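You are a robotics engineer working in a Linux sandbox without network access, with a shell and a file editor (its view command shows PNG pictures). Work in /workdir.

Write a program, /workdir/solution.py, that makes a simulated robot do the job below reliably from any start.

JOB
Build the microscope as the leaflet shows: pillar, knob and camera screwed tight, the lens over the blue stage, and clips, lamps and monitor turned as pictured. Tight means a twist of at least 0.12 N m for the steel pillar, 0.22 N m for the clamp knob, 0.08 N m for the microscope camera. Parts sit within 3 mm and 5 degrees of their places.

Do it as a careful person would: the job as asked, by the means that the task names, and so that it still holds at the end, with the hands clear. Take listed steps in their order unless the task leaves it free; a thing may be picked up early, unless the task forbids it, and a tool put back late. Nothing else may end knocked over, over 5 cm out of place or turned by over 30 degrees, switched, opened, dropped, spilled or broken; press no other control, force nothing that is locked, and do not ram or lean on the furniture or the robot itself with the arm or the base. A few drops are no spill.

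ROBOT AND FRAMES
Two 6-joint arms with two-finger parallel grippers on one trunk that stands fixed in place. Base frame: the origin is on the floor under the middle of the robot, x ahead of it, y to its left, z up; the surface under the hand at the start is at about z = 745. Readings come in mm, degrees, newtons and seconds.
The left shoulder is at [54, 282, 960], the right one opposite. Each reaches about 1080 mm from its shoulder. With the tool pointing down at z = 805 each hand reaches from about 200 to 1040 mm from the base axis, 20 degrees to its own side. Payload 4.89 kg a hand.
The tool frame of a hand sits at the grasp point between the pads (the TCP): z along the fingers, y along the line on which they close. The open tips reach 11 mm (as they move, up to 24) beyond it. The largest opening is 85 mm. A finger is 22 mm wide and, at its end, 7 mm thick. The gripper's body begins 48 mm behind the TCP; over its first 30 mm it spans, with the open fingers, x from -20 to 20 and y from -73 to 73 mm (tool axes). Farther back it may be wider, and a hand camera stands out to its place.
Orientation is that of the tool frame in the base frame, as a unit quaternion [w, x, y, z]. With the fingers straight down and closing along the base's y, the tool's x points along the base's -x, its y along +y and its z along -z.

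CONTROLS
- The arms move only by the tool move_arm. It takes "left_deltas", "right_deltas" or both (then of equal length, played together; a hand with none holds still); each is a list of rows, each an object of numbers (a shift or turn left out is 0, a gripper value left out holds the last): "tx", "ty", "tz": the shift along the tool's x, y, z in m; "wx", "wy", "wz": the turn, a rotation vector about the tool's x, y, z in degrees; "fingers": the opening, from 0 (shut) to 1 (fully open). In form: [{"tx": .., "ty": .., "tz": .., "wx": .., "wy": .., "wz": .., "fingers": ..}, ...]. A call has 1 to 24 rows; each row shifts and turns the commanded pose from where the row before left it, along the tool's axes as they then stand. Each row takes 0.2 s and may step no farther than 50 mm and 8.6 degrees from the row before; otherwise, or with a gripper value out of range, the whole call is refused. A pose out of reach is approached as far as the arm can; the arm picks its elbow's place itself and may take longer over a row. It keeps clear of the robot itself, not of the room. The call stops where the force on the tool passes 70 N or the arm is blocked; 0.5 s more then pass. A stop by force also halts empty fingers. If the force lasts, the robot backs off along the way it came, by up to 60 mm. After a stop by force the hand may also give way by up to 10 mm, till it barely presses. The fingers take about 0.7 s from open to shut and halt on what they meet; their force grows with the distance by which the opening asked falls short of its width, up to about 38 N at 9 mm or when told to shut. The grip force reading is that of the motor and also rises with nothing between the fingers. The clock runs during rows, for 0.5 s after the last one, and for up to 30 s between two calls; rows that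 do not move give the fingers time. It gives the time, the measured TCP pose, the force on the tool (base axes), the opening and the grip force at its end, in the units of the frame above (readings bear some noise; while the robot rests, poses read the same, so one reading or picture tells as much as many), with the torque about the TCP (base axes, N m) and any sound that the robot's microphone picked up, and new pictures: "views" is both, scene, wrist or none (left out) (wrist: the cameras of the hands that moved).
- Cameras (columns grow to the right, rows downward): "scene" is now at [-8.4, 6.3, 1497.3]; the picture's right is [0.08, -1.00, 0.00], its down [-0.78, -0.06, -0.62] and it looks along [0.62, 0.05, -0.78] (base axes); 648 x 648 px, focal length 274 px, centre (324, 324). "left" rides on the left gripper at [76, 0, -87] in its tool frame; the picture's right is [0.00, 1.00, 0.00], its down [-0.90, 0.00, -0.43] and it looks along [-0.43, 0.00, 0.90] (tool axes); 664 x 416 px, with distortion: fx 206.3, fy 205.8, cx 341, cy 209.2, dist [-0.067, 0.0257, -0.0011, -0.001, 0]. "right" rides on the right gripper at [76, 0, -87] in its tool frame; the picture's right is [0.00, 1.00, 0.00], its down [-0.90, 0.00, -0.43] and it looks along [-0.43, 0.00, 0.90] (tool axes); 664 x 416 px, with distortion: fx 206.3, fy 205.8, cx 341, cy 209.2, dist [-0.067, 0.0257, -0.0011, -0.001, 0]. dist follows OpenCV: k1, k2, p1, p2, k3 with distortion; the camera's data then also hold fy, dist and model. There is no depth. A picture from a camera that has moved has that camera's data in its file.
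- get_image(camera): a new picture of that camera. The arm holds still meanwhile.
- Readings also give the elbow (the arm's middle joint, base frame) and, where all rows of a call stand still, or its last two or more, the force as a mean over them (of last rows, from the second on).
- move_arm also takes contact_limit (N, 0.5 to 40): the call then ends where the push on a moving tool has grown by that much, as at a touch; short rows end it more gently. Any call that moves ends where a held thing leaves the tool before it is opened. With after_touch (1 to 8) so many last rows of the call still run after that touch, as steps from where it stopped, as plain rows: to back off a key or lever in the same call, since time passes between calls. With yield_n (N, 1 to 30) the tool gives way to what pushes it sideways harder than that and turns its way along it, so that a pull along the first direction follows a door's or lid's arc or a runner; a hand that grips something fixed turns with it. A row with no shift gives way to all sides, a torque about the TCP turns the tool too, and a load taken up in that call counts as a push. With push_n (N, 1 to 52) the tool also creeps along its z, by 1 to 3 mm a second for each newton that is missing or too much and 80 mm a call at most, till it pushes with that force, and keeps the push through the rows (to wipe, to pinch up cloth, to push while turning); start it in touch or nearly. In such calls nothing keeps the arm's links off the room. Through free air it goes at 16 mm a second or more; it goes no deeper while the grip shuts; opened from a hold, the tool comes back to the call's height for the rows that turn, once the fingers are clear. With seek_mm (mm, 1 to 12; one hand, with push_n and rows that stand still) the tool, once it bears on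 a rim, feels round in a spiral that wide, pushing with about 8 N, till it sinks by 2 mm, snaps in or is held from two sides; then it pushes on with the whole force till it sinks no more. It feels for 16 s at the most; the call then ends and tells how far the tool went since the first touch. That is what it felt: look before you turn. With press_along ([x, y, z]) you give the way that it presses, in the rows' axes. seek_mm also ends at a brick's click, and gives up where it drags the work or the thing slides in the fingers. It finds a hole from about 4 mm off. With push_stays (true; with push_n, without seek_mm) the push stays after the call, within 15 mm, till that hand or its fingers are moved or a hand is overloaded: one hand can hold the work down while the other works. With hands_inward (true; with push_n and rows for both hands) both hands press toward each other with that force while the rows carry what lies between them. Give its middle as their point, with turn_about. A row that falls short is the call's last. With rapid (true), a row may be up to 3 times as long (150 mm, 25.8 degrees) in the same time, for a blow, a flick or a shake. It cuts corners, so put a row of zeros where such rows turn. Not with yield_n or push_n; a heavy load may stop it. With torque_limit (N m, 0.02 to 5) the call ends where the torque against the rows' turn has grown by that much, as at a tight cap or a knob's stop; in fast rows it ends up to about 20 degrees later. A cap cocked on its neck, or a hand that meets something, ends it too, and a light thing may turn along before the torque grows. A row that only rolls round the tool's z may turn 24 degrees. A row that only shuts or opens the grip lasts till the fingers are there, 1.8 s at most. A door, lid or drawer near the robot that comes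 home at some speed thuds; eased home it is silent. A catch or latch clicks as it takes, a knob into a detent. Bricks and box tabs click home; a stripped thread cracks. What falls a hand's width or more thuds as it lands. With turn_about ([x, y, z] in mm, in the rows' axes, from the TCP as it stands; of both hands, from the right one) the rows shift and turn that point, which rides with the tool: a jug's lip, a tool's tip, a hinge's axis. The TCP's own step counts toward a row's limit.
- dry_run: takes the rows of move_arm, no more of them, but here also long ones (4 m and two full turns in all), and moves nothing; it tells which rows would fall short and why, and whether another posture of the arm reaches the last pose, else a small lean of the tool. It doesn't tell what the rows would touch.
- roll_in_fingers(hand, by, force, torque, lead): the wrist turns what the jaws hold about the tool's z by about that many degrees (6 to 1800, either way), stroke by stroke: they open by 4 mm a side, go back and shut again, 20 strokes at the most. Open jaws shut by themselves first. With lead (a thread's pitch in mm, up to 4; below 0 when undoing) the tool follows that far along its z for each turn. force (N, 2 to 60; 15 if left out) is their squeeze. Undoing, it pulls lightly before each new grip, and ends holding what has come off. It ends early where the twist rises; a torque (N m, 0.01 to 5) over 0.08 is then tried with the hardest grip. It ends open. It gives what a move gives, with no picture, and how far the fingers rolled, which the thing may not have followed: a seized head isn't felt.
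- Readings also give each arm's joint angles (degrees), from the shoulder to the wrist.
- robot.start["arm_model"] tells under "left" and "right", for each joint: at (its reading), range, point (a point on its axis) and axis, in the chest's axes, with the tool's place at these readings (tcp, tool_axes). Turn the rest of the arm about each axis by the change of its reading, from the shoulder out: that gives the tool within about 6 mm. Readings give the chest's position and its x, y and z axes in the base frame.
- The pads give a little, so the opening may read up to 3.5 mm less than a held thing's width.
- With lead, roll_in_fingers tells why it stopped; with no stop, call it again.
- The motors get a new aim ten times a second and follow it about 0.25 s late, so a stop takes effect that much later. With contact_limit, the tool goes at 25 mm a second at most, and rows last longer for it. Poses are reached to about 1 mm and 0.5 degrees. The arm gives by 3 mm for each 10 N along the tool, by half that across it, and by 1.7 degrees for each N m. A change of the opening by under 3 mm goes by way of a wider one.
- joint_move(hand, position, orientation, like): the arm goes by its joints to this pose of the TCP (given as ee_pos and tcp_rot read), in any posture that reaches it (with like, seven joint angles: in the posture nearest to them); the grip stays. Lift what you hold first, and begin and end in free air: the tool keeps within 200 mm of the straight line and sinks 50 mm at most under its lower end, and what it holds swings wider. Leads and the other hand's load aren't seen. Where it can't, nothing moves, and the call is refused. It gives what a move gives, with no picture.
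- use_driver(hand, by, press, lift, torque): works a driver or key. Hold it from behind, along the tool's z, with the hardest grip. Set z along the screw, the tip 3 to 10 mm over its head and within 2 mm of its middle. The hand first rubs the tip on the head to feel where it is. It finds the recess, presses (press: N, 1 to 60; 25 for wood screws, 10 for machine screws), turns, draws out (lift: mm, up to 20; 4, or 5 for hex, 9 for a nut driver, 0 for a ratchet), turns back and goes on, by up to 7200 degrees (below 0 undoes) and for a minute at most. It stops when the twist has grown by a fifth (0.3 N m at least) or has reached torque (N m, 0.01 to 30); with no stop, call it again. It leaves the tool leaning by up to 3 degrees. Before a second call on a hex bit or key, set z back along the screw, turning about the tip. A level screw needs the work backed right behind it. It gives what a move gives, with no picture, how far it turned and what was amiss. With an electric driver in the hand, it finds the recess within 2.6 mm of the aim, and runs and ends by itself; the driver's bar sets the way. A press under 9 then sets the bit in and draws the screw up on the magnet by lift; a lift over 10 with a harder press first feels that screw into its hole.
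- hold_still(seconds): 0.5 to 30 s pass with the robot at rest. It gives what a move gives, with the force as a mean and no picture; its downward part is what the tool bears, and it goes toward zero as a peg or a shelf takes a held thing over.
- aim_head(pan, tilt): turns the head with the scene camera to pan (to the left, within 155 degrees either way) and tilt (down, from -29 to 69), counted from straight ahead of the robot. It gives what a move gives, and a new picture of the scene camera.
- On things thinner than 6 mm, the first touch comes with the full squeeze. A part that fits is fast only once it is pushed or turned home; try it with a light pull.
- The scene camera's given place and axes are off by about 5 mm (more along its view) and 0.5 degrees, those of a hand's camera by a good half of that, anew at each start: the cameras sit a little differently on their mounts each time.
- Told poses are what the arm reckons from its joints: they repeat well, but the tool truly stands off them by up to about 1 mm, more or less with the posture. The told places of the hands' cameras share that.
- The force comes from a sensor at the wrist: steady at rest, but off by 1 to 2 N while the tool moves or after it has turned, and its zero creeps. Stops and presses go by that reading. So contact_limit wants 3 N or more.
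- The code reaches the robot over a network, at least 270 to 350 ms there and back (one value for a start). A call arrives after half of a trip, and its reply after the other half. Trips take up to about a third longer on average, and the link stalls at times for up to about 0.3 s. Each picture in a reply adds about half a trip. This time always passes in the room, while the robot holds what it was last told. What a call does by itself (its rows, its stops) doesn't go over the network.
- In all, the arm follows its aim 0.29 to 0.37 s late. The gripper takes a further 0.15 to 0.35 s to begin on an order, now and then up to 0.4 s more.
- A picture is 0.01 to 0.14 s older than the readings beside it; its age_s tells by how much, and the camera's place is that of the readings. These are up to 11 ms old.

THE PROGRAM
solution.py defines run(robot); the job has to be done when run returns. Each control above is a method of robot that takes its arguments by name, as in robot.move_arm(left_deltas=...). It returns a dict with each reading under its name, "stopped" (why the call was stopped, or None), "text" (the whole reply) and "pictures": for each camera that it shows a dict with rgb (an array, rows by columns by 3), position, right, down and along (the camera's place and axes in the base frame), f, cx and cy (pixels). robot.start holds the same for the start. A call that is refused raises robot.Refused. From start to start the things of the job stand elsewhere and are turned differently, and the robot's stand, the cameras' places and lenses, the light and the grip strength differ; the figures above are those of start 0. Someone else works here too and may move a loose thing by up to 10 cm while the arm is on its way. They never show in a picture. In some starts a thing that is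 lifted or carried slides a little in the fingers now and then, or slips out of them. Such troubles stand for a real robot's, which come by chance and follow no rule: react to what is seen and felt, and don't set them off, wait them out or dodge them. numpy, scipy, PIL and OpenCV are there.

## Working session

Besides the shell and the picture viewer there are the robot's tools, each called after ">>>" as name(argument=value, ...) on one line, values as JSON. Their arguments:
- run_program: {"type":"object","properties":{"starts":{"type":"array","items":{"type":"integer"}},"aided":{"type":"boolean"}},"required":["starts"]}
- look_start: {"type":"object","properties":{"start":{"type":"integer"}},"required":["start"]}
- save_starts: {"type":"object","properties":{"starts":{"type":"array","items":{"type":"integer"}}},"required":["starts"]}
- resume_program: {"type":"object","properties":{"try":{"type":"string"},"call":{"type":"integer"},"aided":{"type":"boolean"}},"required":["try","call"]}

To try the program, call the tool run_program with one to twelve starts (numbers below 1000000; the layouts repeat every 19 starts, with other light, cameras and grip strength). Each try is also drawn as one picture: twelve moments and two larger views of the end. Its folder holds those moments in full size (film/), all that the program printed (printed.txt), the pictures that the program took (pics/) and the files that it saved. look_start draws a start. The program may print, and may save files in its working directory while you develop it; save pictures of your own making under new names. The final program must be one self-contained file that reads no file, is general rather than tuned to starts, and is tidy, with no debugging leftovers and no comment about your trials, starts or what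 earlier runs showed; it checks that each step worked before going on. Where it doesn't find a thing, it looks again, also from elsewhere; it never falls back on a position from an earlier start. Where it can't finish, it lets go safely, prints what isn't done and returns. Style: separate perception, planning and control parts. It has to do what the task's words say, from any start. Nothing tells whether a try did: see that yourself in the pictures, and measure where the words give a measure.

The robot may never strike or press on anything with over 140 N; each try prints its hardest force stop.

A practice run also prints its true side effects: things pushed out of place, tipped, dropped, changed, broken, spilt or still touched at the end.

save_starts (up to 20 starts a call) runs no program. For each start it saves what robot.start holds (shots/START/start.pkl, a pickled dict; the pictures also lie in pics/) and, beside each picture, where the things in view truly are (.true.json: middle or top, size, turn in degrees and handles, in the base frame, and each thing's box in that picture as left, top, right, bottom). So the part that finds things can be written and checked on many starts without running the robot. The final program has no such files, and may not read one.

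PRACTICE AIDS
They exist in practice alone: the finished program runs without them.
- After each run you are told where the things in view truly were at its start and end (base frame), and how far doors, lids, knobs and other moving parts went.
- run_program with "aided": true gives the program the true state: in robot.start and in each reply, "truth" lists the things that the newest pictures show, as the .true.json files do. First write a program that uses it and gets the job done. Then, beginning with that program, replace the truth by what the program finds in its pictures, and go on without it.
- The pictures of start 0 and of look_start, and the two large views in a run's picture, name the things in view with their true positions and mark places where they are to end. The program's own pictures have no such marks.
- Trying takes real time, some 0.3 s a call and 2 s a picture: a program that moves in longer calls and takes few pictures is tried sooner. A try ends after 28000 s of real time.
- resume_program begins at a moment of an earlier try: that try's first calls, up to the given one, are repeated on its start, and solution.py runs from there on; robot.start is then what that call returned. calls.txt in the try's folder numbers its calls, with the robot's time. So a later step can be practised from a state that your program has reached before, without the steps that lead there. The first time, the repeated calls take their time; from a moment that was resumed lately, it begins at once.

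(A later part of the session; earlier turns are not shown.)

```bash
cd /workdir && ls -la . src dev && wc -l src/*.py dev/*.py
```

```text
.:
total 40
drwxr-xr-x  8 agent agent 4096 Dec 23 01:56 .
drwxr-xr-x 22 root  root  4096 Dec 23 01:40 ..
drwxr-xr-x  3 agent agent 4096 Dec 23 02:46 dev
drwxr-xr-x  2 agent agent 4096 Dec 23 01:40 pics
drwxr-xr-x 31 agent agent 4096 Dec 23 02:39 runs
drwxr-xr-x 21 agent agent 4096 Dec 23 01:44 shots
-rw-r--r--  1 agent agent 1126 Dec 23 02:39 solution.py
drwxr-xr-x  2 agent agent 4096 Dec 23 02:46 src
drwxr-xr-x  3 agent agent 4096 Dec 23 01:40 start0
-rw-r--r--  1 agent agent  662 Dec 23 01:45 tab.py

dev:
total 76
drwxr-xr-x 3 agent agent 4096 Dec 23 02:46 .
drwxr-xr-x 8 agent agent 4096 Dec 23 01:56 ..
-rw-r--r-- 1 agent agent 1847 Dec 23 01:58 S.py
drwxr-xr-x 2 agent agent 4096 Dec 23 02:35 __pycache__
-rw-r--r-- 1 agent agent 2350 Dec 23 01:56 ba.py
-rw-r--r-- 1 agent agent 1006 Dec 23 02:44 data.py
-rw-r--r-- 1 agent agent  593 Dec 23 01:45 e1.py
-rw-r--r-- 1 agent agent 1350 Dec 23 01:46 e2.py
-rw-r--r-- 1 agent agent 1611 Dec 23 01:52 e3.py
-rw-r--r-- 1 agent agent  449 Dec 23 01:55 ld.py
-rw-r--r-- 1 agent agent 1903 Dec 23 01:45 lib0.py
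-rw-r--r-- 1 agent agent 4671 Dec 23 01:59 meas.py
-rw-r--r-- 1 agent agent  798 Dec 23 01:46 mont.py
-rw-r--r-- 1 agent agent 1114 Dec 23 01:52 rec.py
-rw-r--r-- 1 agent agent 2347 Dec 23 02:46 t_find.py
-rw-r--r-- 1 agent agent  602 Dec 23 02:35 tb.py
-rw-r--r-- 1 agent agent 2147 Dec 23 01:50 vw.py
-rw-r--r-- 1 agent agent 2952 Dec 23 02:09 xl.py

src:
total 68
drwxr-xr-x 2 agent agent  4096 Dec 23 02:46 .
drwxr-xr-x 8 agent agent  4096 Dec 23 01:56 ..
-rw-r--r-- 1 agent agent 10603 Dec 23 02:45 a_geometry.py
-rw-r--r-- 1 agent agent  9456 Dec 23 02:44 b_kit.py
-rw-r--r-- 1 agent agent  9306 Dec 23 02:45 c_fit.py
-rw-r--r-- 1 agent agent  8455 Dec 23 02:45 d_search.py
-rw-r--r-- 1 agent agent  7878 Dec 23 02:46 e_world.py
-rw-r--r-- 1 agent agent  3953 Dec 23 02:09 f_kinematics.py
  278 src/a_geometry.py
  188 src/b_kit.py
  198 src/c_fit.py
  144 src/d_search.py
  159 src/e_world.py
   79 src/f_kinematics.py
   31 dev/S.py
   44 dev/ba.py
   18 dev/data.py
   14 dev/e1.py
   30 dev/e2.py
   33 dev/e3.py
    9 dev/ld.py
   40 dev/lib0.py
   64 dev/meas.py
   19 dev/mont.py
   24 dev/rec.py
   35 dev/t_find.py
   11 dev/tb.py
   42 dev/vw.py
   49 dev/xl.py
 1509 total
```

```bash
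cd /workdir && cat src/a_geometry.py src/b_kit.py
```

```text
"""Builds the board microscope of the leaflet with two arms.

Parts of the file: geometry and shapes, perception, planning, control, and the job itself.
Lengths are in mm, angles in degrees, poses are 4 x 4 matrices.
"""
import itertools
from dataclasses import dataclass, field
from functools import lru_cache

import cv2
import numpy as np
from scipy import ndimage
from scipy.spatial import cKDTree
from scipy.spatial.transform import Rotation

# ======================================================================================
# Geometry
# ======================================================================================

X, Y, Z = np.eye(3)
ORIGIN = np.zeros(3)


def unit(v):
    v = np.asarray(v, float)
    return v / np.maximum(np.linalg.norm(v, axis=-1, keepdims=True), 1e-9)


def norm(v):
    return float(np.linalg.norm(v))


def shift(x=0.0, y=0.0, z=0.0):
    pose = np.eye(4)
    pose[:3, 3] = x, y, z
    return pose


def turn(rotvec, about=ORIGIN):
    """The turn by a rotation vector in degrees about a point."""
    pose = np.eye(4)
    pose[:3, :3] = cv2.Rodrigues(np.radians(np.asarray(rotvec, float)))[0]
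    pose[:3, 3] = about - pose[:3, :3] @ about
    return pose


def frame(x, z, origin):
    """The pose with this z axis whose x axis is nearest to the given one."""
    z = unit(z)
    y = unit(np.cross(z, x))
    pose = np.eye(4)
    pose[:3] = np.column_stack([np.cross(y, z), y, z, origin])
    return pose


def inverse(pose):
    out = np.eye(4)
    out[:3, :3] = pose[:3, :3].T
    out[:3, 3] = -pose[:3, :3].T @ pose[:3, 3]
    return out


def carry(pose, points):
    return np.asarray(points, float) @ pose[:3, :3].T + pose[:3, 3]


def rotvec_of(pose):
    return Rotation.from_matrix(pose[:3, :3]).as_rotvec(degrees=True)


def angle_between(a, b):
    return float(np.degrees(np.arccos(np.clip(unit(a) @ unit(b), -1, 1))))


def heading(v):
    return float(np.degrees(np.arctan2(v[1], v[0])))


def wrap(angle, period=360.0):
    return (angle + period / 2) % period - period / 2


def gap(a, b):
    """Distance and angle between two poses."""
    return norm(a[:3, 3] - b[:3, 3]), norm(rotvec_of(inverse(a) @ b))


def swing(a, b, about=ORIGIN):
    """The smallest turn that takes direction a to direction b."""
    return turn(unit(np.cross(a, b)) * angle_between(a, b), about)


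def between(a, b, step, angle):
    """Evenly spaced poses after a, up to and including b."""
    length, swept = gap(a, b)
    count = max(1, int(np.ceil(max(length / step, swept / angle) - 1e-6)))
    spin = rotvec_of(inverse(a) @ b)
    return [shift(*(b[:3, 3] - a[:3, 3]) * t) @ a @ turn(spin * t) for t in np.arange(1, count + 1) / count]


# ======================================================================================
# Shapes
# ======================================================================================

def fractions(length, spacing, least=1):
    count = max(least, int(length / spacing + 0.37))
    return (np.arange(count) + 0.5) / count


def line_edge(a, b, spacing, r0=0.0, r1=0.0, facing=ORIGIN):
    """Edge samples as rows of point, tangent, radius of the rounding, and the way that a rounded corner faces."""
    t = fractions(norm(b - a), spacing)[:, None]
    return np.vstack([np.hstack([a + t * (b - a), 0 * t + side * unit(b - a), r0 + t * (r1 - r0), 0 * t + facing])
                      for side in ((1, -1) if r0 else (1,))])


def circle_edge(pose, radius, spacing):
    a = 2 * np.pi * fractions(2 * np.pi * radius, spacing, 8)[:, None]
    u, v = pose[:3, 0], pose[:3, 1]
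    points = pose[:3, 3] + radius * (u * np.cos(a) + v * np.sin(a))
    return np.hstack([points, v * np.cos(a) - u * np.sin(a), np.zeros((len(a), 4))])


@dataclass
class Rod:
    """A cylinder or cone from a to b, possibly bored. `rims` tells which of its ends show an edge."""
    a: tuple
    b: tuple
    radius: float
    colour: str = None
    end_radius: float = None
    bore: float = 0.0
    rims: str = "ab"

    def __post_init__(self):
        self.a, self.b = np.array(self.a, float), np.array(self.b, float)
        self.end_radius = self.end_radius or self.radius
        self.length = norm(self.b - self.a)
        axis = unit(self.b - self.a)
        self.pose = frame(X if abs(axis[0]) < 0.9 else Y, axis, self.a)

    def planes(self):
        axis = self.pose[:3, 2]
        a = np.arange(14)[:, None] * 2 * np.pi / 14
        out = self.pose[:3, 0] * np.cos(a) + self.pose[:3, 1] * np.sin(a)
        sides = unit(out - axis * (self.end_radius - self.radius) / self.length)
        return np.vstack([sides, -axis, axis]), np.vstack([self.a + out * self.radius * 0.978, self.a, self.b])

    def edges(self, spacing):
        rows = [line_edge(self.a, self.b, spacing, self.radius, self.end_radius)]
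        for end, height, radius in (("a", 0, self.radius), ("b", self.length, self.end_radius)):
            if end in self.rims:
                rows += [circle_edge(self.pose @ shift(z=height), r, spacing) for r in (radius, self.bore) if r]
        return np.vstack(rows)

    def skin(self, spacing):
        steps = np.linspace(0, 1, int(self.length / spacing) + 2)
        rings = [(t * self.length, self.radius + t * (self.end_radius - self.radius)) for t in steps]
        for height, radius in (rings[0], rings[-1]):
            rings += [(height, self.bore + t * (radius - self.bore)) for t in fractions(radius - self.bore, spacing)]
        return np.vstack([circle_edge(self.pose @ shift(z=h), r, spacing)[:, :3] for h, r in rings])


@dataclass
class Block:
    """A box over three ranges. `soft` rounds all of its edges, `corner` the upright ones alone."""
    x: tuple
    y: tuple
    z: tuple
    colour: str = None
    soft: float = 0.0
    corner: float = 0.0
    pose: np.ndarray = field(default_factory=lambda: np.eye(4))

    def __post_init__(self):
        ranges = np.sort(np.array([self.x, self.y, self.z], float))
        self.half = (ranges[:, 1] - ranges[:, 0]) / 2
        self.pose = self.pose @ shift(*ranges.mean(1))

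    def planes(self):
        normals = np.vstack([np.eye(3), -np.eye(3)])
        points = normals * (self.half - 0.3 * self.soft)
        if self.corner:
            signs = np.array([(i, j, 0) for i in (-1, 1) for j in (-1, 1)])
            normals = np.vstack([normals, unit(signs)])
            points = np.vstack([points, signs * (self.half - 0.33 * self.corner)])
        return normals @ self.pose[:3, :3].T, carry(self.pose, points)

    def edges(self, spacing):
        core, rows = self.half - self.soft, []
        inner = self.half - [self.corner, self.corner, self.soft] if self.corner else core
        for k, axis in enumerate(np.eye(3)):
            half, radius = (inner, self.corner) if self.corner and k == 2 else (core, self.soft)
            for signs in itertools.product((-1, 1), repeat=2):
                side = np.insert(signs, k, 0)
                a, b = carry(self.pose, [side * half - axis * inner, side * half + axis * inner])
                rows.append(line_edge(a, b, spacing, radius, radius, self.pose[:3, :3] @ unit(side)))
        return np.vstack(rows)

    def skin(self, spacing):
        steps = [np.linspace(-1, 1, int(2 * h / spacing) + 2) for h in self.half]
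        grid = np.stack(np.meshgrid(*steps), -1).reshape(-1, 3)
        return carry(self.pose, grid[np.abs(grid).max(1) == 1] * self.half)


def post(z0, z1, radius, colour=None, at=(0, 0), **options):
    return Rod((*at, z0), (*at, z1), radius, colour, **options)


class Shape:
    """A union of convex solids, with samples of its edges and of its skin."""

    def __init__(self, solids, spacing=2.0):
        self.solids = solids
        planes = [solid.planes() for solid in solids]
        most = max(len(normals) for normals, _ in planes)
        self.normals = np.array([np.resize(n, (most, 3)) for n, _ in planes], np.float32)
        self.offsets = np.array([np.resize((n * p).sum(1), most) for n, p in planes], np.float32)
        self.edges = np.vstack([solid.edges(spacing) for solid in solids])
        self.skins = [solid.skin(2 * spacing) for solid in solids]
        self.skin = np.vstack(self.skins)
        self.low, self.high = self.skin.min(0), self.skin.max(0)
        self.middle = (self.low + self.high) / 2
        self.reach = np.linalg.norm(self.skin - self.middle, axis=1).max()

    def heights(self, points):
        """How far each point lies outside each plane: solids by planes by points."""
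        return self.normals @ np.asarray(points, np.float32).T - self.offsets[:, :, None]

    def distance(self, points):
        return self.heights(points).max(1).min(0)

    def hides(self, points, eye, margin=-0.25):
        """Whether the shape, grown by the margin, lies between each point and the eye."""
        near, far = self.heights(points) - margin, self.heights(eye[None]) - margin
        slope = near - far
        slope[np.abs(slope) < 1e-6] = 1e-6
        crossing = near / slope
        enter = np.where(slope > 0, crossing, 0).max(1)
        leave = np.where(slope < 0, crossing, 1).min(1)
        return (np.maximum(enter, 0) < np.minimum(leave, 1)).any(0)

    def outline(self, eye):
        """Points and tangents of all edges as they lie for this eye, hidden ones included."""
        points, tangents, radii, facing = np.split(self.edges, [3, 6, 7], axis=1)
        sight = eye - points
        sight -= tangents * (sight * tangents).sum(1, keepdims=True)
        lean = np.minimum(radii / np.maximum(np.linalg.norm(sight, axis=1, keepdims=True), 1e-6), 1)
        sight = unit(sight)
        out = sight * lean + np.cross(tangents, sight) * np.sqrt(1 - lean ** 2)
        real = (radii[:, 0] == 0) | (lean[:, 0] < 0.9) & ((out * facing).sum(1) >= 0.69 * (facing ** 2).sum(1))
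        return (points + radii * out)[real], tangents[real]


@dataclass(eq=False)
class Body:
    """A shape at a pose."""
    shape: Shape
    pose: np.ndarray

    @property
    def middle(self):
        return carry(self.pose, self.shape.middle)

    def skin(self):
        return carry(self.pose, self.shape.skin)

    def distance(self, points):
        return self.shape.distance(carry(inverse(self.pose), points))

    def hides(self, points, eye, margin):
        sight = unit(points - eye)
        near = np.linalg.norm(np.cross(sight, self.middle - eye), axis=1) < self.shape.reach + margin
        hidden = np.zeros(len(points), bool)
        if near.any():
            back = inverse(self.pose)
            hidden[near] = self.shape.hides(carry(back, points[near]), carry(back, eye), margin)
        return hidden


# ======================================================================================
# The gripper, the kit and the leaflet's plan
# ======================================================================================

TABLE_HEIGHT = 745.0
FULL_OPENING = 85
PAD_HALF_WIDTH, PAD_LENGTH, PAD_THICKNESS = 11.0, 37.5, 7.0
HAND_CAMERA = np.array([76.0, 0.0, -87.0])
POINTING_DOWN = frame(-X, -Z, ORIGIN)


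def tip_reach(opening):
    """How far the finger tips stand beyond the TCP; they swing forward as they close."""
    return float(np.sqrt(57.5 ** 2 - (opening / 2 - 5.7) ** 2) - 32.8)


def link(a, b, half_width, half_thickness):
    a, b = np.array([0, *a]), np.array([0, *b])
    return Block((-half_width, half_width), (-half_thickness, half_thickness), (-4, norm(b - a) + 4),
                 pose=frame(X, b - a, a))


def pad_solids(opening):
    half, tip = opening / 2, tip_reach(opening)
    return [Block((-PAD_HALF_WIDTH, PAD_HALF_WIDTH), (s * half, s * (half + PAD_THICKNESS)), (tip - PAD_LENGTH, tip))
            for s in (-1, 1)]


@lru_cache(maxsize=None)
def gripper_shape(opening):
    half, tip = opening / 2, tip_reach(opening)
    solids = pad_solids(opening) + [post(-95, -72, 39, end_radius=33), Block((-18, 18), (-20, 20), (-72, -52))]
    for s in (-1, 1):
        solids += [Block((-7.5, 7.5), (s * (half + 7), s * (half + 14)), (tip - 44, tip - 7)),
                   Block((-10, 10), (s * (half + 2), s * (half + 28)), (tip - 57, tip - 44)),
                   link((s * 13.2, -77.3), (s * (half + 7.5), tip - 44.5), 19.5, 6),
                   link((s * (56 + 0.08 * opening), -64 - 0.27 * opening), (s * (half + 25.5), tip - 51), 13.5, 7)]
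    return Shape(solids, 2.5)


WRIST = Shape([post(-142, -95, 40), Block((-54, -39), (-20, 20), (-120, -84)), Block((39, 80), (-13, 13), (-135, -100)),
               Block((-14, 14), (-14, 14), (-24, 2), pose=shift(*HAND_CAMERA) @ turn(-25.5 * Y))], 4.0)
OPEN_PADS = Shape(pad_solids(FULL_OPENING), 1.5)


@dataclass
class Grip:
    """A stretch of a part, from a to b, that the pads can pinch.

    `spots` are the places for the finger tips, in mm from a, best first. Flat faces are `across` a direction.
    """
    a: tuple
    b: tuple
    width: int
    spots: tuple
    across: tuple = None
    cost: float = 0.0

    def __post_init__(self):
        self.a, self.b = np.array(self.a, float), np.array(self.b, float)
        self.length, self.axis = norm(self.b - self.a), unit(self.b - self.a)


def waist(z0, z1, width, heights, **options):
    return Grip((0, 0, z0), (0, 0, z1), width, tuple(h - z0 for h in heights), **options)


@dataclass
class Thread:
    """`torque` is the twist to give, safely above the one asked for; `press` keeps a loose host from spinning."""
    pitch: float
    torque: float
    press: float = 0.0


UPRIGHT, UPSIDE_DOWN = np.eye(4), turn(180 * X)
ON_SIDE, ON_OTHER_SIDE = turn(90 * X), turn(-90 * X)


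@dataclass(eq=False)
class Kind:
    """A kind of thing. Its frame has z up as built, and its origin under its hub."""
    name: str
    shape: Shape
    rests: tuple = (UPRIGHT,)   # the ways it can lie on a flat surface
    period: float = 360.0       # it looks the same after this turn about z; 0 if round
    reversible: bool = False    # whether either end may be up
    grips: tuple = ()
    lean: float = 16.0          # how far from its axis the tool may point when fitting it
    entry: float = 0.0          # height above its seat at which it first meets its host
    proud: float = 0.0          # height above its seat down to which the hand can push it
    thread: Thread = None
    balance: tuple = None       # its centre of mass, if it is heavy enough to swing in the fingers


def board(half_width, pegs, rails=()):
    solids = [Block((-half_width, half_width), (-132.5, 132.5), (0, 10), "wood")]
    solids += [post(10, top, 3, at=(x, y)) for x, y, top in pegs]
    solids += [Block((x - 2.5, x + 2.5), (-92.5 - half, -92.5 + half), (10, 18)) for x, half in rails]
    return Shape(solids, 4.0)


def lamp_solids():
    neck = [(0, 0, 31), (0, 0, 61), (2.5, 0, 67), (13, 0, 76)]
    return [post(0, 26, 8, "dark", bore=3.4, rims="a"), post(26, 31, 8, "dark", end_radius=4, rims="b"),
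            *(Rod(a, b, 3, "steel", rims="") for a, b in zip(neck, neck[1:])),
            Rod((14.3, 0, 75.4), (18, 0, 72), 3.5, end_radius=7.8, rims=""),
            Rod((18, 0, 72), (30, 0, 61), 7.8, "dark", rims="b")]


TABLE = Kind("table", Shape([Block((-312, 312), (-625, 625), (-1, 0), "table")], 15.0), period=180)
LEAFLET = Kind("leaflet", Shape([Block((0, 300), (-210, 210), (-2, 0), "white", pose=turn(-62 * Y))], 8.0))
PEG_BOARD = Kind("peg board", board(110, [(x, y, 28) for x in (-85, 20) for y in (-22.5, 42.5)] + [(-10, 109.5, 28)],
                                    [(-70, 18), (-40, 18), (41, 9), (59, 9)]), period=180)
PARTS_BOARD = Kind("parts board", board(120, [(-85, 97.5, 22)]), period=180)
BASE = Kind("base", Shape([
    Block((-85, 85), (-78.7, 127.2), (3, 19), "white", soft=2.7, corner=16), post(19, 21.4, 33, bore=29.5),
    post(19, 27, 20, at=(0, 100)), post(27, 39, 4, at=(0, 100)),
    *(post(19, 30.6, 2.7, at=(s * 52, 0)) for s in (-1, 1)), *(post(19, 36.6, 3.1, at=(s * 66, 52)) for s in (-1, 1))]))

PLATE = Kind("stage plate", Shape([post(0, 6, 29, "blue")]), period=0, reversible=True,
             grips=(waist(0, 6, 58, [2.0]),), lean=1, entry=2.4, proud=0.7)
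CLIP = Kind("stage clip", Shape([post(0, 18, 7, "steel", bore=2.9), Block((5, 36), (-4.6, 4.6), (6.3, 7.3), "steel")],
                                1.5),
            rests=(UPRIGHT, ON_SIDE, ON_OTHER_SIDE, UPSIDE_DOWN), grips=(waist(0, 18, 14, [5, 9, 12, 14, 16, 2]),),
            entry=11.6)
LAMP = Kind("spot lamp", Shape(lamp_solids(), 1.5), rests=(ON_SIDE, ON_OTHER_SIDE),
            grips=(waist(0, 26, 16, [15, 18, 21, 11]), Grip((18, 0, 72), (30, 0, 61), 16, (8, 4, 12), cost=1.5),
                   waist(33, 60, 6, [46], cost=2.0)),
            lean=66, entry=17.6)
PILLAR = Kind("steel pillar", Shape([post(0, 130, 10, "steel", bore=4), post(130, 146, 3.7, "steel")]),
              rests=(UPRIGHT, ON_SIDE), period=0, grips=(waist(0, 130, 20, [105, 80, 65]),),
              lean=61, entry=12, proud=6, thread=Thread(1.5, 0.2), balance=(0, 0, 66))
SLEEVE = Kind("spacer sleeve", Shape([post(0, 90, 15, "dark", bore=10.5)]), rests=(UPRIGHT, ON_SIDE), period=0,
              reversible=True, grips=(waist(0, 90, 30, [78, 58, 45, 30]),), entry=146)
FOCUS_ARM = Kind("focus arm", Shape([
    post(0, 40, 20, "white", bore=10.2), post(0, 24, 25, "white", at=(0, -100), bore=18),
    Block((-12, 12), (-81, -14), (0, 24), "white"), Block((14, 87), (-8, 8), (0, 13.5), "white"),
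    post(13.5, 32, 3, at=(78.5, 0)), *(Rod((s * 12, -48, 12), (s * 26, -48, 12), 11, "dark") for s in (-1, 1))]),
    rests=(UPRIGHT, turn(168 * X)), grips=(waist(0, 40, 40, [16, 26]),), entry=56, balance=(5, -40, 14))
WASHER = Kind("brass washer", Shape([post(0, 3, 16.7, "brass", bore=4.2)], 1.5), period=0, reversible=True,
              grips=(waist(0, 3, 34, [-2.0]),), lean=1, entry=16, proud=2.3)
KNOB = Kind("clamp knob", Shape([post(0, 19, 17.5, "dark", bore=4)], 1.5), rests=(UPRIGHT, ON_SIDE), period=0,
            reversible=True, grips=(waist(0, 19, 35, [5, 10, 14]),), entry=13, proud=8, thread=Thread(1.25, 0.32))
LENS = Kind("zoom lens", Shape([post(0, 61, 17.3, "dark"), post(61, 73.5, 23, "steel"), post(73.5, 87, 15, "dark"),
                                post(87, 92, 12.2, "steel")]),
            rests=(UPRIGHT, turn(85 * X), UPSIDE_DOWN), period=0,
            grips=(waist(61, 73.5, 46, [63.5]), waist(0, 58, 35, [42, 30], cost=0.3)), entry=62, balance=(0, 0, 50))
CAMERA = Kind("microscope camera", Shape([Block((-22, 22), (-22, 22), (6, 46), "red", soft=3),
                                          post(0, 6, 16, "steel", bore=12.3)]),
              rests=(UPRIGHT, ON_SIDE, UPSIDE_DOWN), period=90,
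              grips=tuple(waist(6, 46, 44, [22, 30], across=axis) for axis in (X, Y)),
              entry=5.5, proud=2.5, thread=Thread(0.8, 0.14, press=14))
MONITOR = Kind("small monitor", Shape([post(0, 50, 8, "dark", bore=3.3), Block((-54, 54), (-8, 8), (50, 118), "grey",
                                                                               soft=2)]),
               rests=(UPRIGHT, ON_SIDE, ON_OTHER_SIDE),
               grips=(waist(50, 118, 16, [92], across=Y), waist(0, 50, 16, [32, 24], cost=2.0)),
               lean=76, entry=18, balance=(0, 0, 80))
RING_GRIP = Grip((0, -100, 0), (0, -100, 24), 50, (8, 14))


@dataclass(eq=False)
class Slot:
    """A place in the microscope: a seat in the frame of a host. `slack` is the turn allowed, if the turn matters."""
    kind: Kind
    host: Kind
    seat: np.ndarray
    slack: float = None


def facing_stage(x, y):
    return shift(x, y, 19) @ turn(heading((-x, -y)) * Z)


LEAFLET_STEPS = (
    Slot(PLATE, BASE, shift(z=19)),
    *(Slot(CLIP, BASE, facing_stage(s * 52, 0), 2.5) for s in (-1, 1)),
    *(Slot(LAMP, BASE, facing_stage(s * 66, 52), 2.5) for s in (-1, 1)),
    Slot(PILLAR, BASE, shift(0, 100, 27)),
    Slot(SLEEVE, PILLAR, shift()),
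    Slot(FOCUS_ARM, PILLAR, shift(z=90), 0.9),
    Slot(WASHER, FOCUS_ARM, shift(z=40)),
    Slot(KNOB, FOCUS_ARM, shift(z=43)),
    Slot(LENS, FOCUS_ARM, shift(0, -100, -37.5)),
    Slot(CAMERA, LENS, shift(z=87.5)),
    Slot(MONITOR, FOCUS_ARM, shift(78.5, 0, 13.8), 2.5))
```

```bash
cd /workdir && cat src/c_fit.py src/d_search.py
```

```text
# ======================================================================================
# Perception: pictures and fitting shapes to their edges
# ======================================================================================

def told_pose(picture):
    return frame(picture["right"], picture["along"], picture["position"])


class Camera:
    """What is learnt about a camera."""

    def __init__(self):
        self.offset = np.eye(4)     # how it sits on its mount
        self.bias = np.eye(4)       # the shift that brings its arm's readings into the frame common to both arms
        self.table_colour = None


class View:
    """One picture with its camera's place, and the hand that shows in it, if any."""

    def __init__(self, picture, camera, hand=None):
        self.camera, self.told_hand = camera, hand
        self.rgb = picture["rgb"]
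        self.told = told_pose(picture)
        self.focal = np.array([picture["f"], picture.get("fy", picture["f"])])
        self.centre = np.array([picture["cx"], picture["cy"]]) - 0.5
        self.distortion = np.array(picture.get("dist", np.zeros(5)), float)

    @property
    def pose(self):
        return self.camera.bias @ self.told @ self.camera.offset

    @property
    def hand(self):
        return self.told_hand and Body(self.told_hand.shape, self.camera.bias @ self.told_hand.pose)

    @property
    def eye(self):
        return self.pose[:3, 3]

    def project(self, points):
        local = carry(inverse(self.pose), points)
        depth = np.maximum(local[..., 2], 1e-3)
        x, y = np.clip(local[..., 0] / depth, -3, 3), np.clip(local[..., 1] / depth, -3, 3)
        k1, k2, p1, p2, k3 = self.distortion
        r2 = x * x + y * y
        radial = 1 + r2 * (k1 + r2 * (k2 + r2 * k3))
        bent = np.stack([x * radial + 2 * p1 * x * y + p2 * (r2 + 2 * x * x),
                         y * radial + p1 * (r2 + 2 * y * y) + 2 * p2 * x * y], -1)
        return bent * self.focal + self.centre

    def frames(self, pixels, border=4):
        return ((pixels > border) & (pixels < np.array(self.rgb.shape[1::-1]) - 1 - border)).all(-1)

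    def sees(self, points, others=()):
        """Whether the points are in the picture with neither the hand nor another body before them."""
        seen = self.frames(self.project(points))
        for other, margin in [(self.hand, 1.2)] * (self.hand is not None) + [(o, -0.3) for o in others]:
            seen[seen] = ~other.hides(points[seen], self.eye, margin)
        return seen


def sample(image, pixels, mode=cv2.INTER_LINEAR):
    return cv2.remap(image, pixels.astype(np.float32), None, mode, borderMode=cv2.BORDER_REPLICATE)


@lru_cache(maxsize=16)
def slopes_of(view):
    """The picture's gradients to the right and downward, in 64ths of a grey level per pixel."""
    smooth = cv2.GaussianBlur((view.rgb.astype(np.float32) / 255) ** 0.8, (0, 0), 0.6)
    return [cv2.Scharr(smooth, -1, dx, 1 - dx, scale=255 * 2).astype(np.int16) for dx in (1, 0)]


class Outline:
    """The edges of a body that a view should show, and where it shows them."""

    def __init__(self, body, view, others=(), masked=True):
        self.body, self.view = body, view
        eye = carry(inverse(body.pose), view.eye)
        points, tangents = body.shape.outline(eye)
        shown = ~body.shape.hides(points, eye)
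        self.whole = int(shown.sum())
        if masked:
            shown[shown] = view.sees(carry(body.pose, points[shown]), others)
        self.local, self.tangents = points[shown], tangents[shown]
        self.count = len(self.local)
        if self.count:
            self.place()
            self.trust = self.clearness()

    def place(self):
        self.points = carry(self.body.pose, self.local)
        nudged = self.view.project(self.points + np.vstack([ORIGIN, 0.05 * np.eye(3)])[:, None])
        self.pixels = nudged[0]
        per_mm = (nudged[1:] - self.pixels) / 0.05
        along = np.einsum("ink,ni->nk", per_mm, self.tangents @ self.body.pose[:3, :3].T)
        self.along = unit(along)
        self.across = self.along[:, ::-1] * [1, -1]
        self.pull = np.einsum("ink,nk->ni", per_mm, self.across)
        self.stretch = np.minimum(np.linalg.norm(along, axis=1) / (np.linalg.norm(self.pull, axis=1) + 1e-9), 1)

    def clearness(self):
        """Lower for an edge that runs so near beside another one that the two blur together."""
        first, second = cKDTree(self.pixels).query_pairs(4.0, output_type="ndarray").T
        apart = np.abs(((self.pixels[second] - self.pixels[first]) * self.across[first]).sum(1))
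        beside = (np.abs((self.across[first] * self.across[second]).sum(1)) > 0.94) & (apart > 0.7) & (apart < 3.2)
        trust = np.ones(self.count)
        trust[first[beside]] = trust[second[beside]] = 0.2
        return trust

    def match(self, search):
        """Finds for each sample the likeliest edge within so many pixels across it."""
        self.place()
        steps = np.arange(-np.ceil(search) - 0.5, np.ceil(search) + 0.6, 0.5)
        grid = self.pixels[:, None] + steps[:, None] * self.across[:, None]
        gx, gy = (sample(slope, grid, cv2.INTER_CUBIC) / np.float32(64) for slope in slopes_of(self.view))
        nx, ny = self.across.T.astype(np.float32)[:, :, None, None]
        strength = np.sqrt(((gx * nx + gy * ny) ** 2).sum(2))
        askew = ((gx * ny - gy * nx) ** 2).sum(2)
        quality = (strength ** 2 / (strength ** 2 + 4 * askew + 9))[:, 1:-1]
        before, here, after = strength[:, :-2], strength[:, 1:-1], strength[:, 2:]
        quality = quality * ((here >= before) & (here > after))
        best = (quality * here ** 0.3 * np.exp(-(steps[1:-1] / search) ** 2)).argmax(1)
        pick = np.arange(self.count), best
        bend = np.minimum(before[pick] - 2 * here[pick] + after[pick], -1e-6)
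        self.miss = steps[best + 1] + 0.25 * np.clip((before[pick] - after[pick]) / bend, -1, 1)
        self.quality = quality[pick]
        self.weight = self.quality * self.trust * self.stretch / (1 + (self.miss / (0.3 * search)) ** 2)

    def rows(self, axes):
        """Pixels that each sample moves across its edge per mm and degree of the body's motion in these axes."""
        spin = np.radians(np.cross(self.points - axes[:3, 3], self.pull))
        return np.hstack([self.pull @ axes[:3, :3], spin @ axes[:3, :3]])


def outlines_of(body, views, others=()):
    return [outline for outline in (Outline(body, view, others) for view in views) if outline.count > 5]


def agreement(body, views, others=(), slack=1.2):
    """The share of a body's edges that the views show where they should be."""
    found, total = 0.0, 4.0
    for outline in outlines_of(body, views, others):
        outline.match(2.0)
        counts = outline.stretch * np.sqrt(outline.trust)
        found += (counts * outline.quality * np.exp(-(outline.miss / slack) ** 2)).sum()
        total += counts.sum()
    return found / total


def twist(step):
    return shift(*step[:3]) @ turn(step[3:])


def fit(body, views, play, others=(), axes=None, searches=(5, 3, 2, 1.5)):
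    """A copy of the body, moved till its edges lie on those of the views.

    `play` is how far it may plausibly shift along and turn about the axes (default: upright, at its middle).
    """
    axes = shift(*body.middle) if axes is None else axes
    stiffness = np.diag(1 / np.maximum(play, 1e-3) ** 2)
    moved, total = Body(body.shape, body.pose), np.zeros(6)
    for search in searches:
        outlines = outlines_of(moved, views, others)
        for _ in range(2):
            left, right = stiffness.copy(), -stiffness @ total
            for outline in outlines:
                outline.match(search)
                rows = outline.rows(axes)
                weighted = rows.T * outline.weight / (0.5 * search) ** 2
                left += weighted @ rows
                right += weighted @ outline.miss
            total += np.linalg.solve(left, right)
            moved.pose = axes @ twist(total) @ inverse(axes) @ body.pose
    return moved


def calibrate(views, base):
    """Finds how a hand's camera sits from views of the base and of the open pads; gives the base's pose."""
    camera, base = views[0].camera, Body(base.shape, base.pose)
    first, axes = base.pose, shift(*base.middle)
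    total = np.r_[np.zeros(6), camera.offset[:3, 3], rotvec_of(camera.offset)]
    for search in (10, 8, 6, 5, 4, 3, 3, 2, 2, 1.5, 1.5):
        fine = search <= 3
        stiffness = np.diag(1 / np.array([20, 20, 1 if fine else 0.05, 0.02, 0.02, 10, 4, 4, 6, 0.2, 0.2, 0.2]) ** 2)
        left, right = stiffness.copy(), -stiffness @ total
        pads = [Outline(Body(OPEN_PADS, view.hand.pose), view, masked=False) for view in views if fine]
        for outline in outlines_of(base, views) + pads:
            outline.match(search)
            rows = np.hstack([outline.rows(axes) * (outline.body is base), -outline.rows(outline.view.pose)])
            weighted = rows.T * outline.weight / (0.5 * search) ** 2 * (1 if outline.body is base else 0.2)
            left += weighted @ rows
            right += weighted @ outline.miss
        total += np.linalg.solve(left, right)
        base.pose, camera.offset = axes @ twist(total[:6]) @ inverse(axes) @ first, twist(total[6:])
    return base.pose


# ======================================================================================
# Perception: finding things by their colours
# ======================================================================================

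def ramp(value, zero, one):
    return np.clip((value - zero) / (one - zero), 0, 1)


def level_grid(low, high, cell, z):
    x, y = np.meshgrid(np.arange(low[0], high[0], cell), np.arange(low[1], high[1], cell), indexing="ij")
    return np.stack([x, y, np.full(x.shape, z)], -1)


def learn_table_colour(views):
    """Takes the bluer part of what a camera shows of the work area as the table."""
    points = level_grid((350, -520), (850, 520), 12, TABLE_HEIGHT).reshape(-1, 3)
    rgb = np.vstack([sample(cv2.blur(v.rgb, (3, 3)), v.project(points)[None])[0][v.sees(points)] for v in views]) + 3.0
    blueness = rgb[:, 2] / rgb[:, 0]
    views[0].camera.table_colour = np.median(rgb[blueness > 0.87 * np.percentile(blueness, 85)], axis=0)


@lru_cache(maxsize=20)
def colours_of(view):
    """For each named colour, a picture of how well each pixel matches it, from 0 to 255."""
    smooth = cv2.GaussianBlur(view.rgb, (0, 0), 0.8)

    def tones(rgb):
        rgb = (rgb + np.float32(3)) / view.camera.table_colour.astype(np.float32)
        red, green, blue = cv2.split(cv2.log(rgb))
        light = cv2.log(sum(cv2.split(rgb)) / 3)
        return light, blue - red - 0.15 * light, green - (red + blue) / 2

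    light, cool, tint = tones(smooth)
    light_around, cool_around, _ = tones(cv2.medianBlur(smooth, 41))
    plain = ramp(np.abs(tint), 0.2, 0.1)
    black = ramp(light, -0.75, -1.1)
    grey = np.maximum(ramp(cool, -0.8, -0.62) * ramp(cool, -0.12, -0.28), black) * plain
    striking = ramp(np.hypot(light - light_around, 2 * (cool - cool_around)), 0.12, 0.35) * plain
    maps = dict(table=ramp(np.abs(cool), 0.3, 0.15), wood=ramp(np.abs(cool + 0.9), 0.3, 0.17) * plain * (1 - black),
                grey=grey, white=grey * ramp(light, -0.3, 0.15), dark=grey * ramp(light, 0.45, -0.1),
                steel=striking * ramp(light, -1.3, -0.7) * ramp(cool, -0.05, -0.2),
                red=ramp(tint, -0.1, -0.25), brass=ramp(tint, 0.12, 0.25), blue=ramp(cool, 0.2, 0.38))
    return {name: (255 * match).astype(np.uint8) for name, match in maps.items()}


def unexplained(view, known, floors):
    """A mask of the pixels that show neither the hand, nor a known body, nor the edge of a floor."""
    mask = np.full(view.rgb.shape[:2], 255, np.uint8)
    for body in [view.hand] * (view.hand is not None) + list(known) + list(floors):
        for skin in body.shape.skins:
            points = carry(body.pose, skin)
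            points = points[(points - view.eye) @ view.pose[:3, 2] > 5]
            if len(points) > 2 and not (body in floors and skin is body.shape.skins[0]):
                cv2.fillConvexPoly(mask, cv2.convexHull(view.project(points).round().astype(np.int32)), 0)
    for outline in (outline for floor in floors for outline in outlines_of(floor, [view])):
        for pixel, along in zip(outline.pixels, outline.along * 3):
            cv2.line(mask, *(np.round(pixel + s * along).astype(int).tolist() for s in (-1, 1)), 0)
    return cv2.erode(mask, np.ones((3, 3), np.uint8))


class Evidence:
    """Level maps over a part of the table of how far the views agree that a point shows a colour."""

    def __init__(self, views, low, high, cell, known=(), floors=()):
        self.views, self.cell, self.low = views, cell, np.array(low[:2], float)
        self.coarse = level_grid(self.low + 3.5 * cell, np.add(high[:2], 8 * cell), 8 * cell, TABLE_HEIGHT)
        self.size = 8 * np.array(self.coarse.shape[:2])
        self.masks = [unexplained(view, known, floors) for view in views]
        self.layers, self.pictures = {}, {}

    def layer(self, colour, height):
        height = 2 * self.cell * round(height / (2 * self.cell))
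        if colour not in self.pictures:
            self.pictures[colour] = [cv2.merge([colours_of(view)[colour] & mask, mask])
                                     for view, mask in zip(self.views, self.masks)]
        if (colour, height) not in self.layers:
            points, total = self.coarse + height * Z, np.zeros((*self.size, 2), np.float32)
            for view, picture in zip(self.views, self.pictures[colour]):
                near = np.minimum(300 / np.linalg.norm(points - view.eye, axis=-1), 1.3) ** 3
                weight = np.maximum(near, 0.2 / len(self.views) ** 2) * ((points - view.eye) @ view.pose[:3, 2] > 30)
                pixels, weight = (cv2.resize(m.astype(np.float32), self.size[::-1].tolist())
                                  for m in (view.project(points), np.dstack([weight, weight])))
                total += cv2.remap(picture, pixels, None, cv2.INTER_LINEAR) * weight
            self.layers[colour, height] = (255 * (total[..., 0] + 1.5) / (total[..., 1] + 6)).astype(np.uint8)
        return self.layers[colour, height]


def laid(kind, rest):
    """The pose of a part that lies this way on the plane z = 0, with its middle over the origin."""
    return shift(*-carry(rest, kind.shape.middle)[:2], -carry(rest, kind.shape.skin)[:, 2].min()) @ rest


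def thinned(rows, count):
    return rows[np.linspace(0, len(rows), min(count, len(rows)), endpoint=False).astype(int)]


def template(kind, pose, margin):
    """Probes (colour, point, weight): points of the part that show a colour, and points beside it that don't."""
    above = carry(inverse(pose), [1, 2, 1e5])
    up, inside, beside = unit(above), [], []
    for solid in (solid for solid in kind.shape.solids if solid.colour):
        shape = Shape([solid], margin)
        points, tangents = shape.outline(above)
        out = margin * unit(np.cross(tangents, up))
        points, out = np.vstack([points, points]), np.vstack([out, -out])
        free = ~shape.hides(points + out - 300 * up, above, margin / 2) & (kind.shape.distance(points + out) > margin / 2)
        chosen = thinned(np.flatnonzero(free), int(2.2 * np.sqrt(free.sum())) + 1)
        inside += [(solid.colour, p) for p in (points - 0.7 * out)[chosen]]
        beside += [(solid.colour, p) for p in (points + 1.3 * out)[chosen]]
        if isinstance(solid, Rod):
            inside += [(solid.colour, solid.a + t * (solid.b - solid.a)) for t in fractions(solid.length, 14, 0)]
    return [(colour, carry(pose, point), sign / len(probes))
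            for sign, probes in ((1, inside), (-0.8, beside)) for colour, point in probes]


def candidates(kind, evidence, lifts, count):
    """Rough poses at which the colours fit the kind best, with their scores."""
    cell, found = evidence.cell, []
    for rest in kind.rests:
        pose = laid(kind, rest)
        probes = template(kind, pose, 1.6 * cell)
        border = int(max(norm(point[:2]) for _, point, _ in probes) / cell) + 2
        period = kind.period if abs(rest[2, 2]) > 0.99 else 180 if kind.reversible else 360
        yaws = np.linspace(0, period, max(1, int(np.radians(period) * min(border, 24) / 2.5)), endpoint=False)
        best, choice = np.full(evidence.size, -1, np.float32), np.zeros(evidence.size, np.int16)
        options = list(itertools.product(lifts, yaws))
        padded = lru_cache(None)(lambda colour, z: np.pad(evidence.layer(colour, z), border, constant_values=64))
        for index, (lift, yaw) in enumerate(options):
            sums = np.zeros((2, *evidence.size), np.uint16)
            cells = np.round(carry(turn(yaw * Z), [point for _, point, _ in probes]) / cell).astype(int) + border
            for (colour, point, weight), (i, j, _) in zip(probes, cells):
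                layer = padded(colour, 2 * cell * round((point[2] + lift) / (2 * cell)))
                sums[int(weight < 0)] += layer[i:i + evidence.size[0], j:j + evidence.size[1]]
            score = sums[0] * np.float32(probes[0][2] / 255) + sums[1] * np.float32(probes[-1][2] / 255)
            choice[score > best] = index
            best = np.maximum(best, score)
        peaks = np.argwhere((best == cv2.dilate(best, np.ones((5, 5), np.uint8))) & (best > 0.12))
        for peak in peaks[np.argsort(-best[tuple(peaks.T)])[:count]]:
            lift, yaw = options[choice[tuple(peak)]]
            place = shift(*(evidence.low + peak * cell), TABLE_HEIGHT + lift)
            found.append((float(best[tuple(peak)]), place @ turn(yaw * Z) @ pose))
    return sorted(found, key=lambda candidate: -candidate[0])[:count]
```

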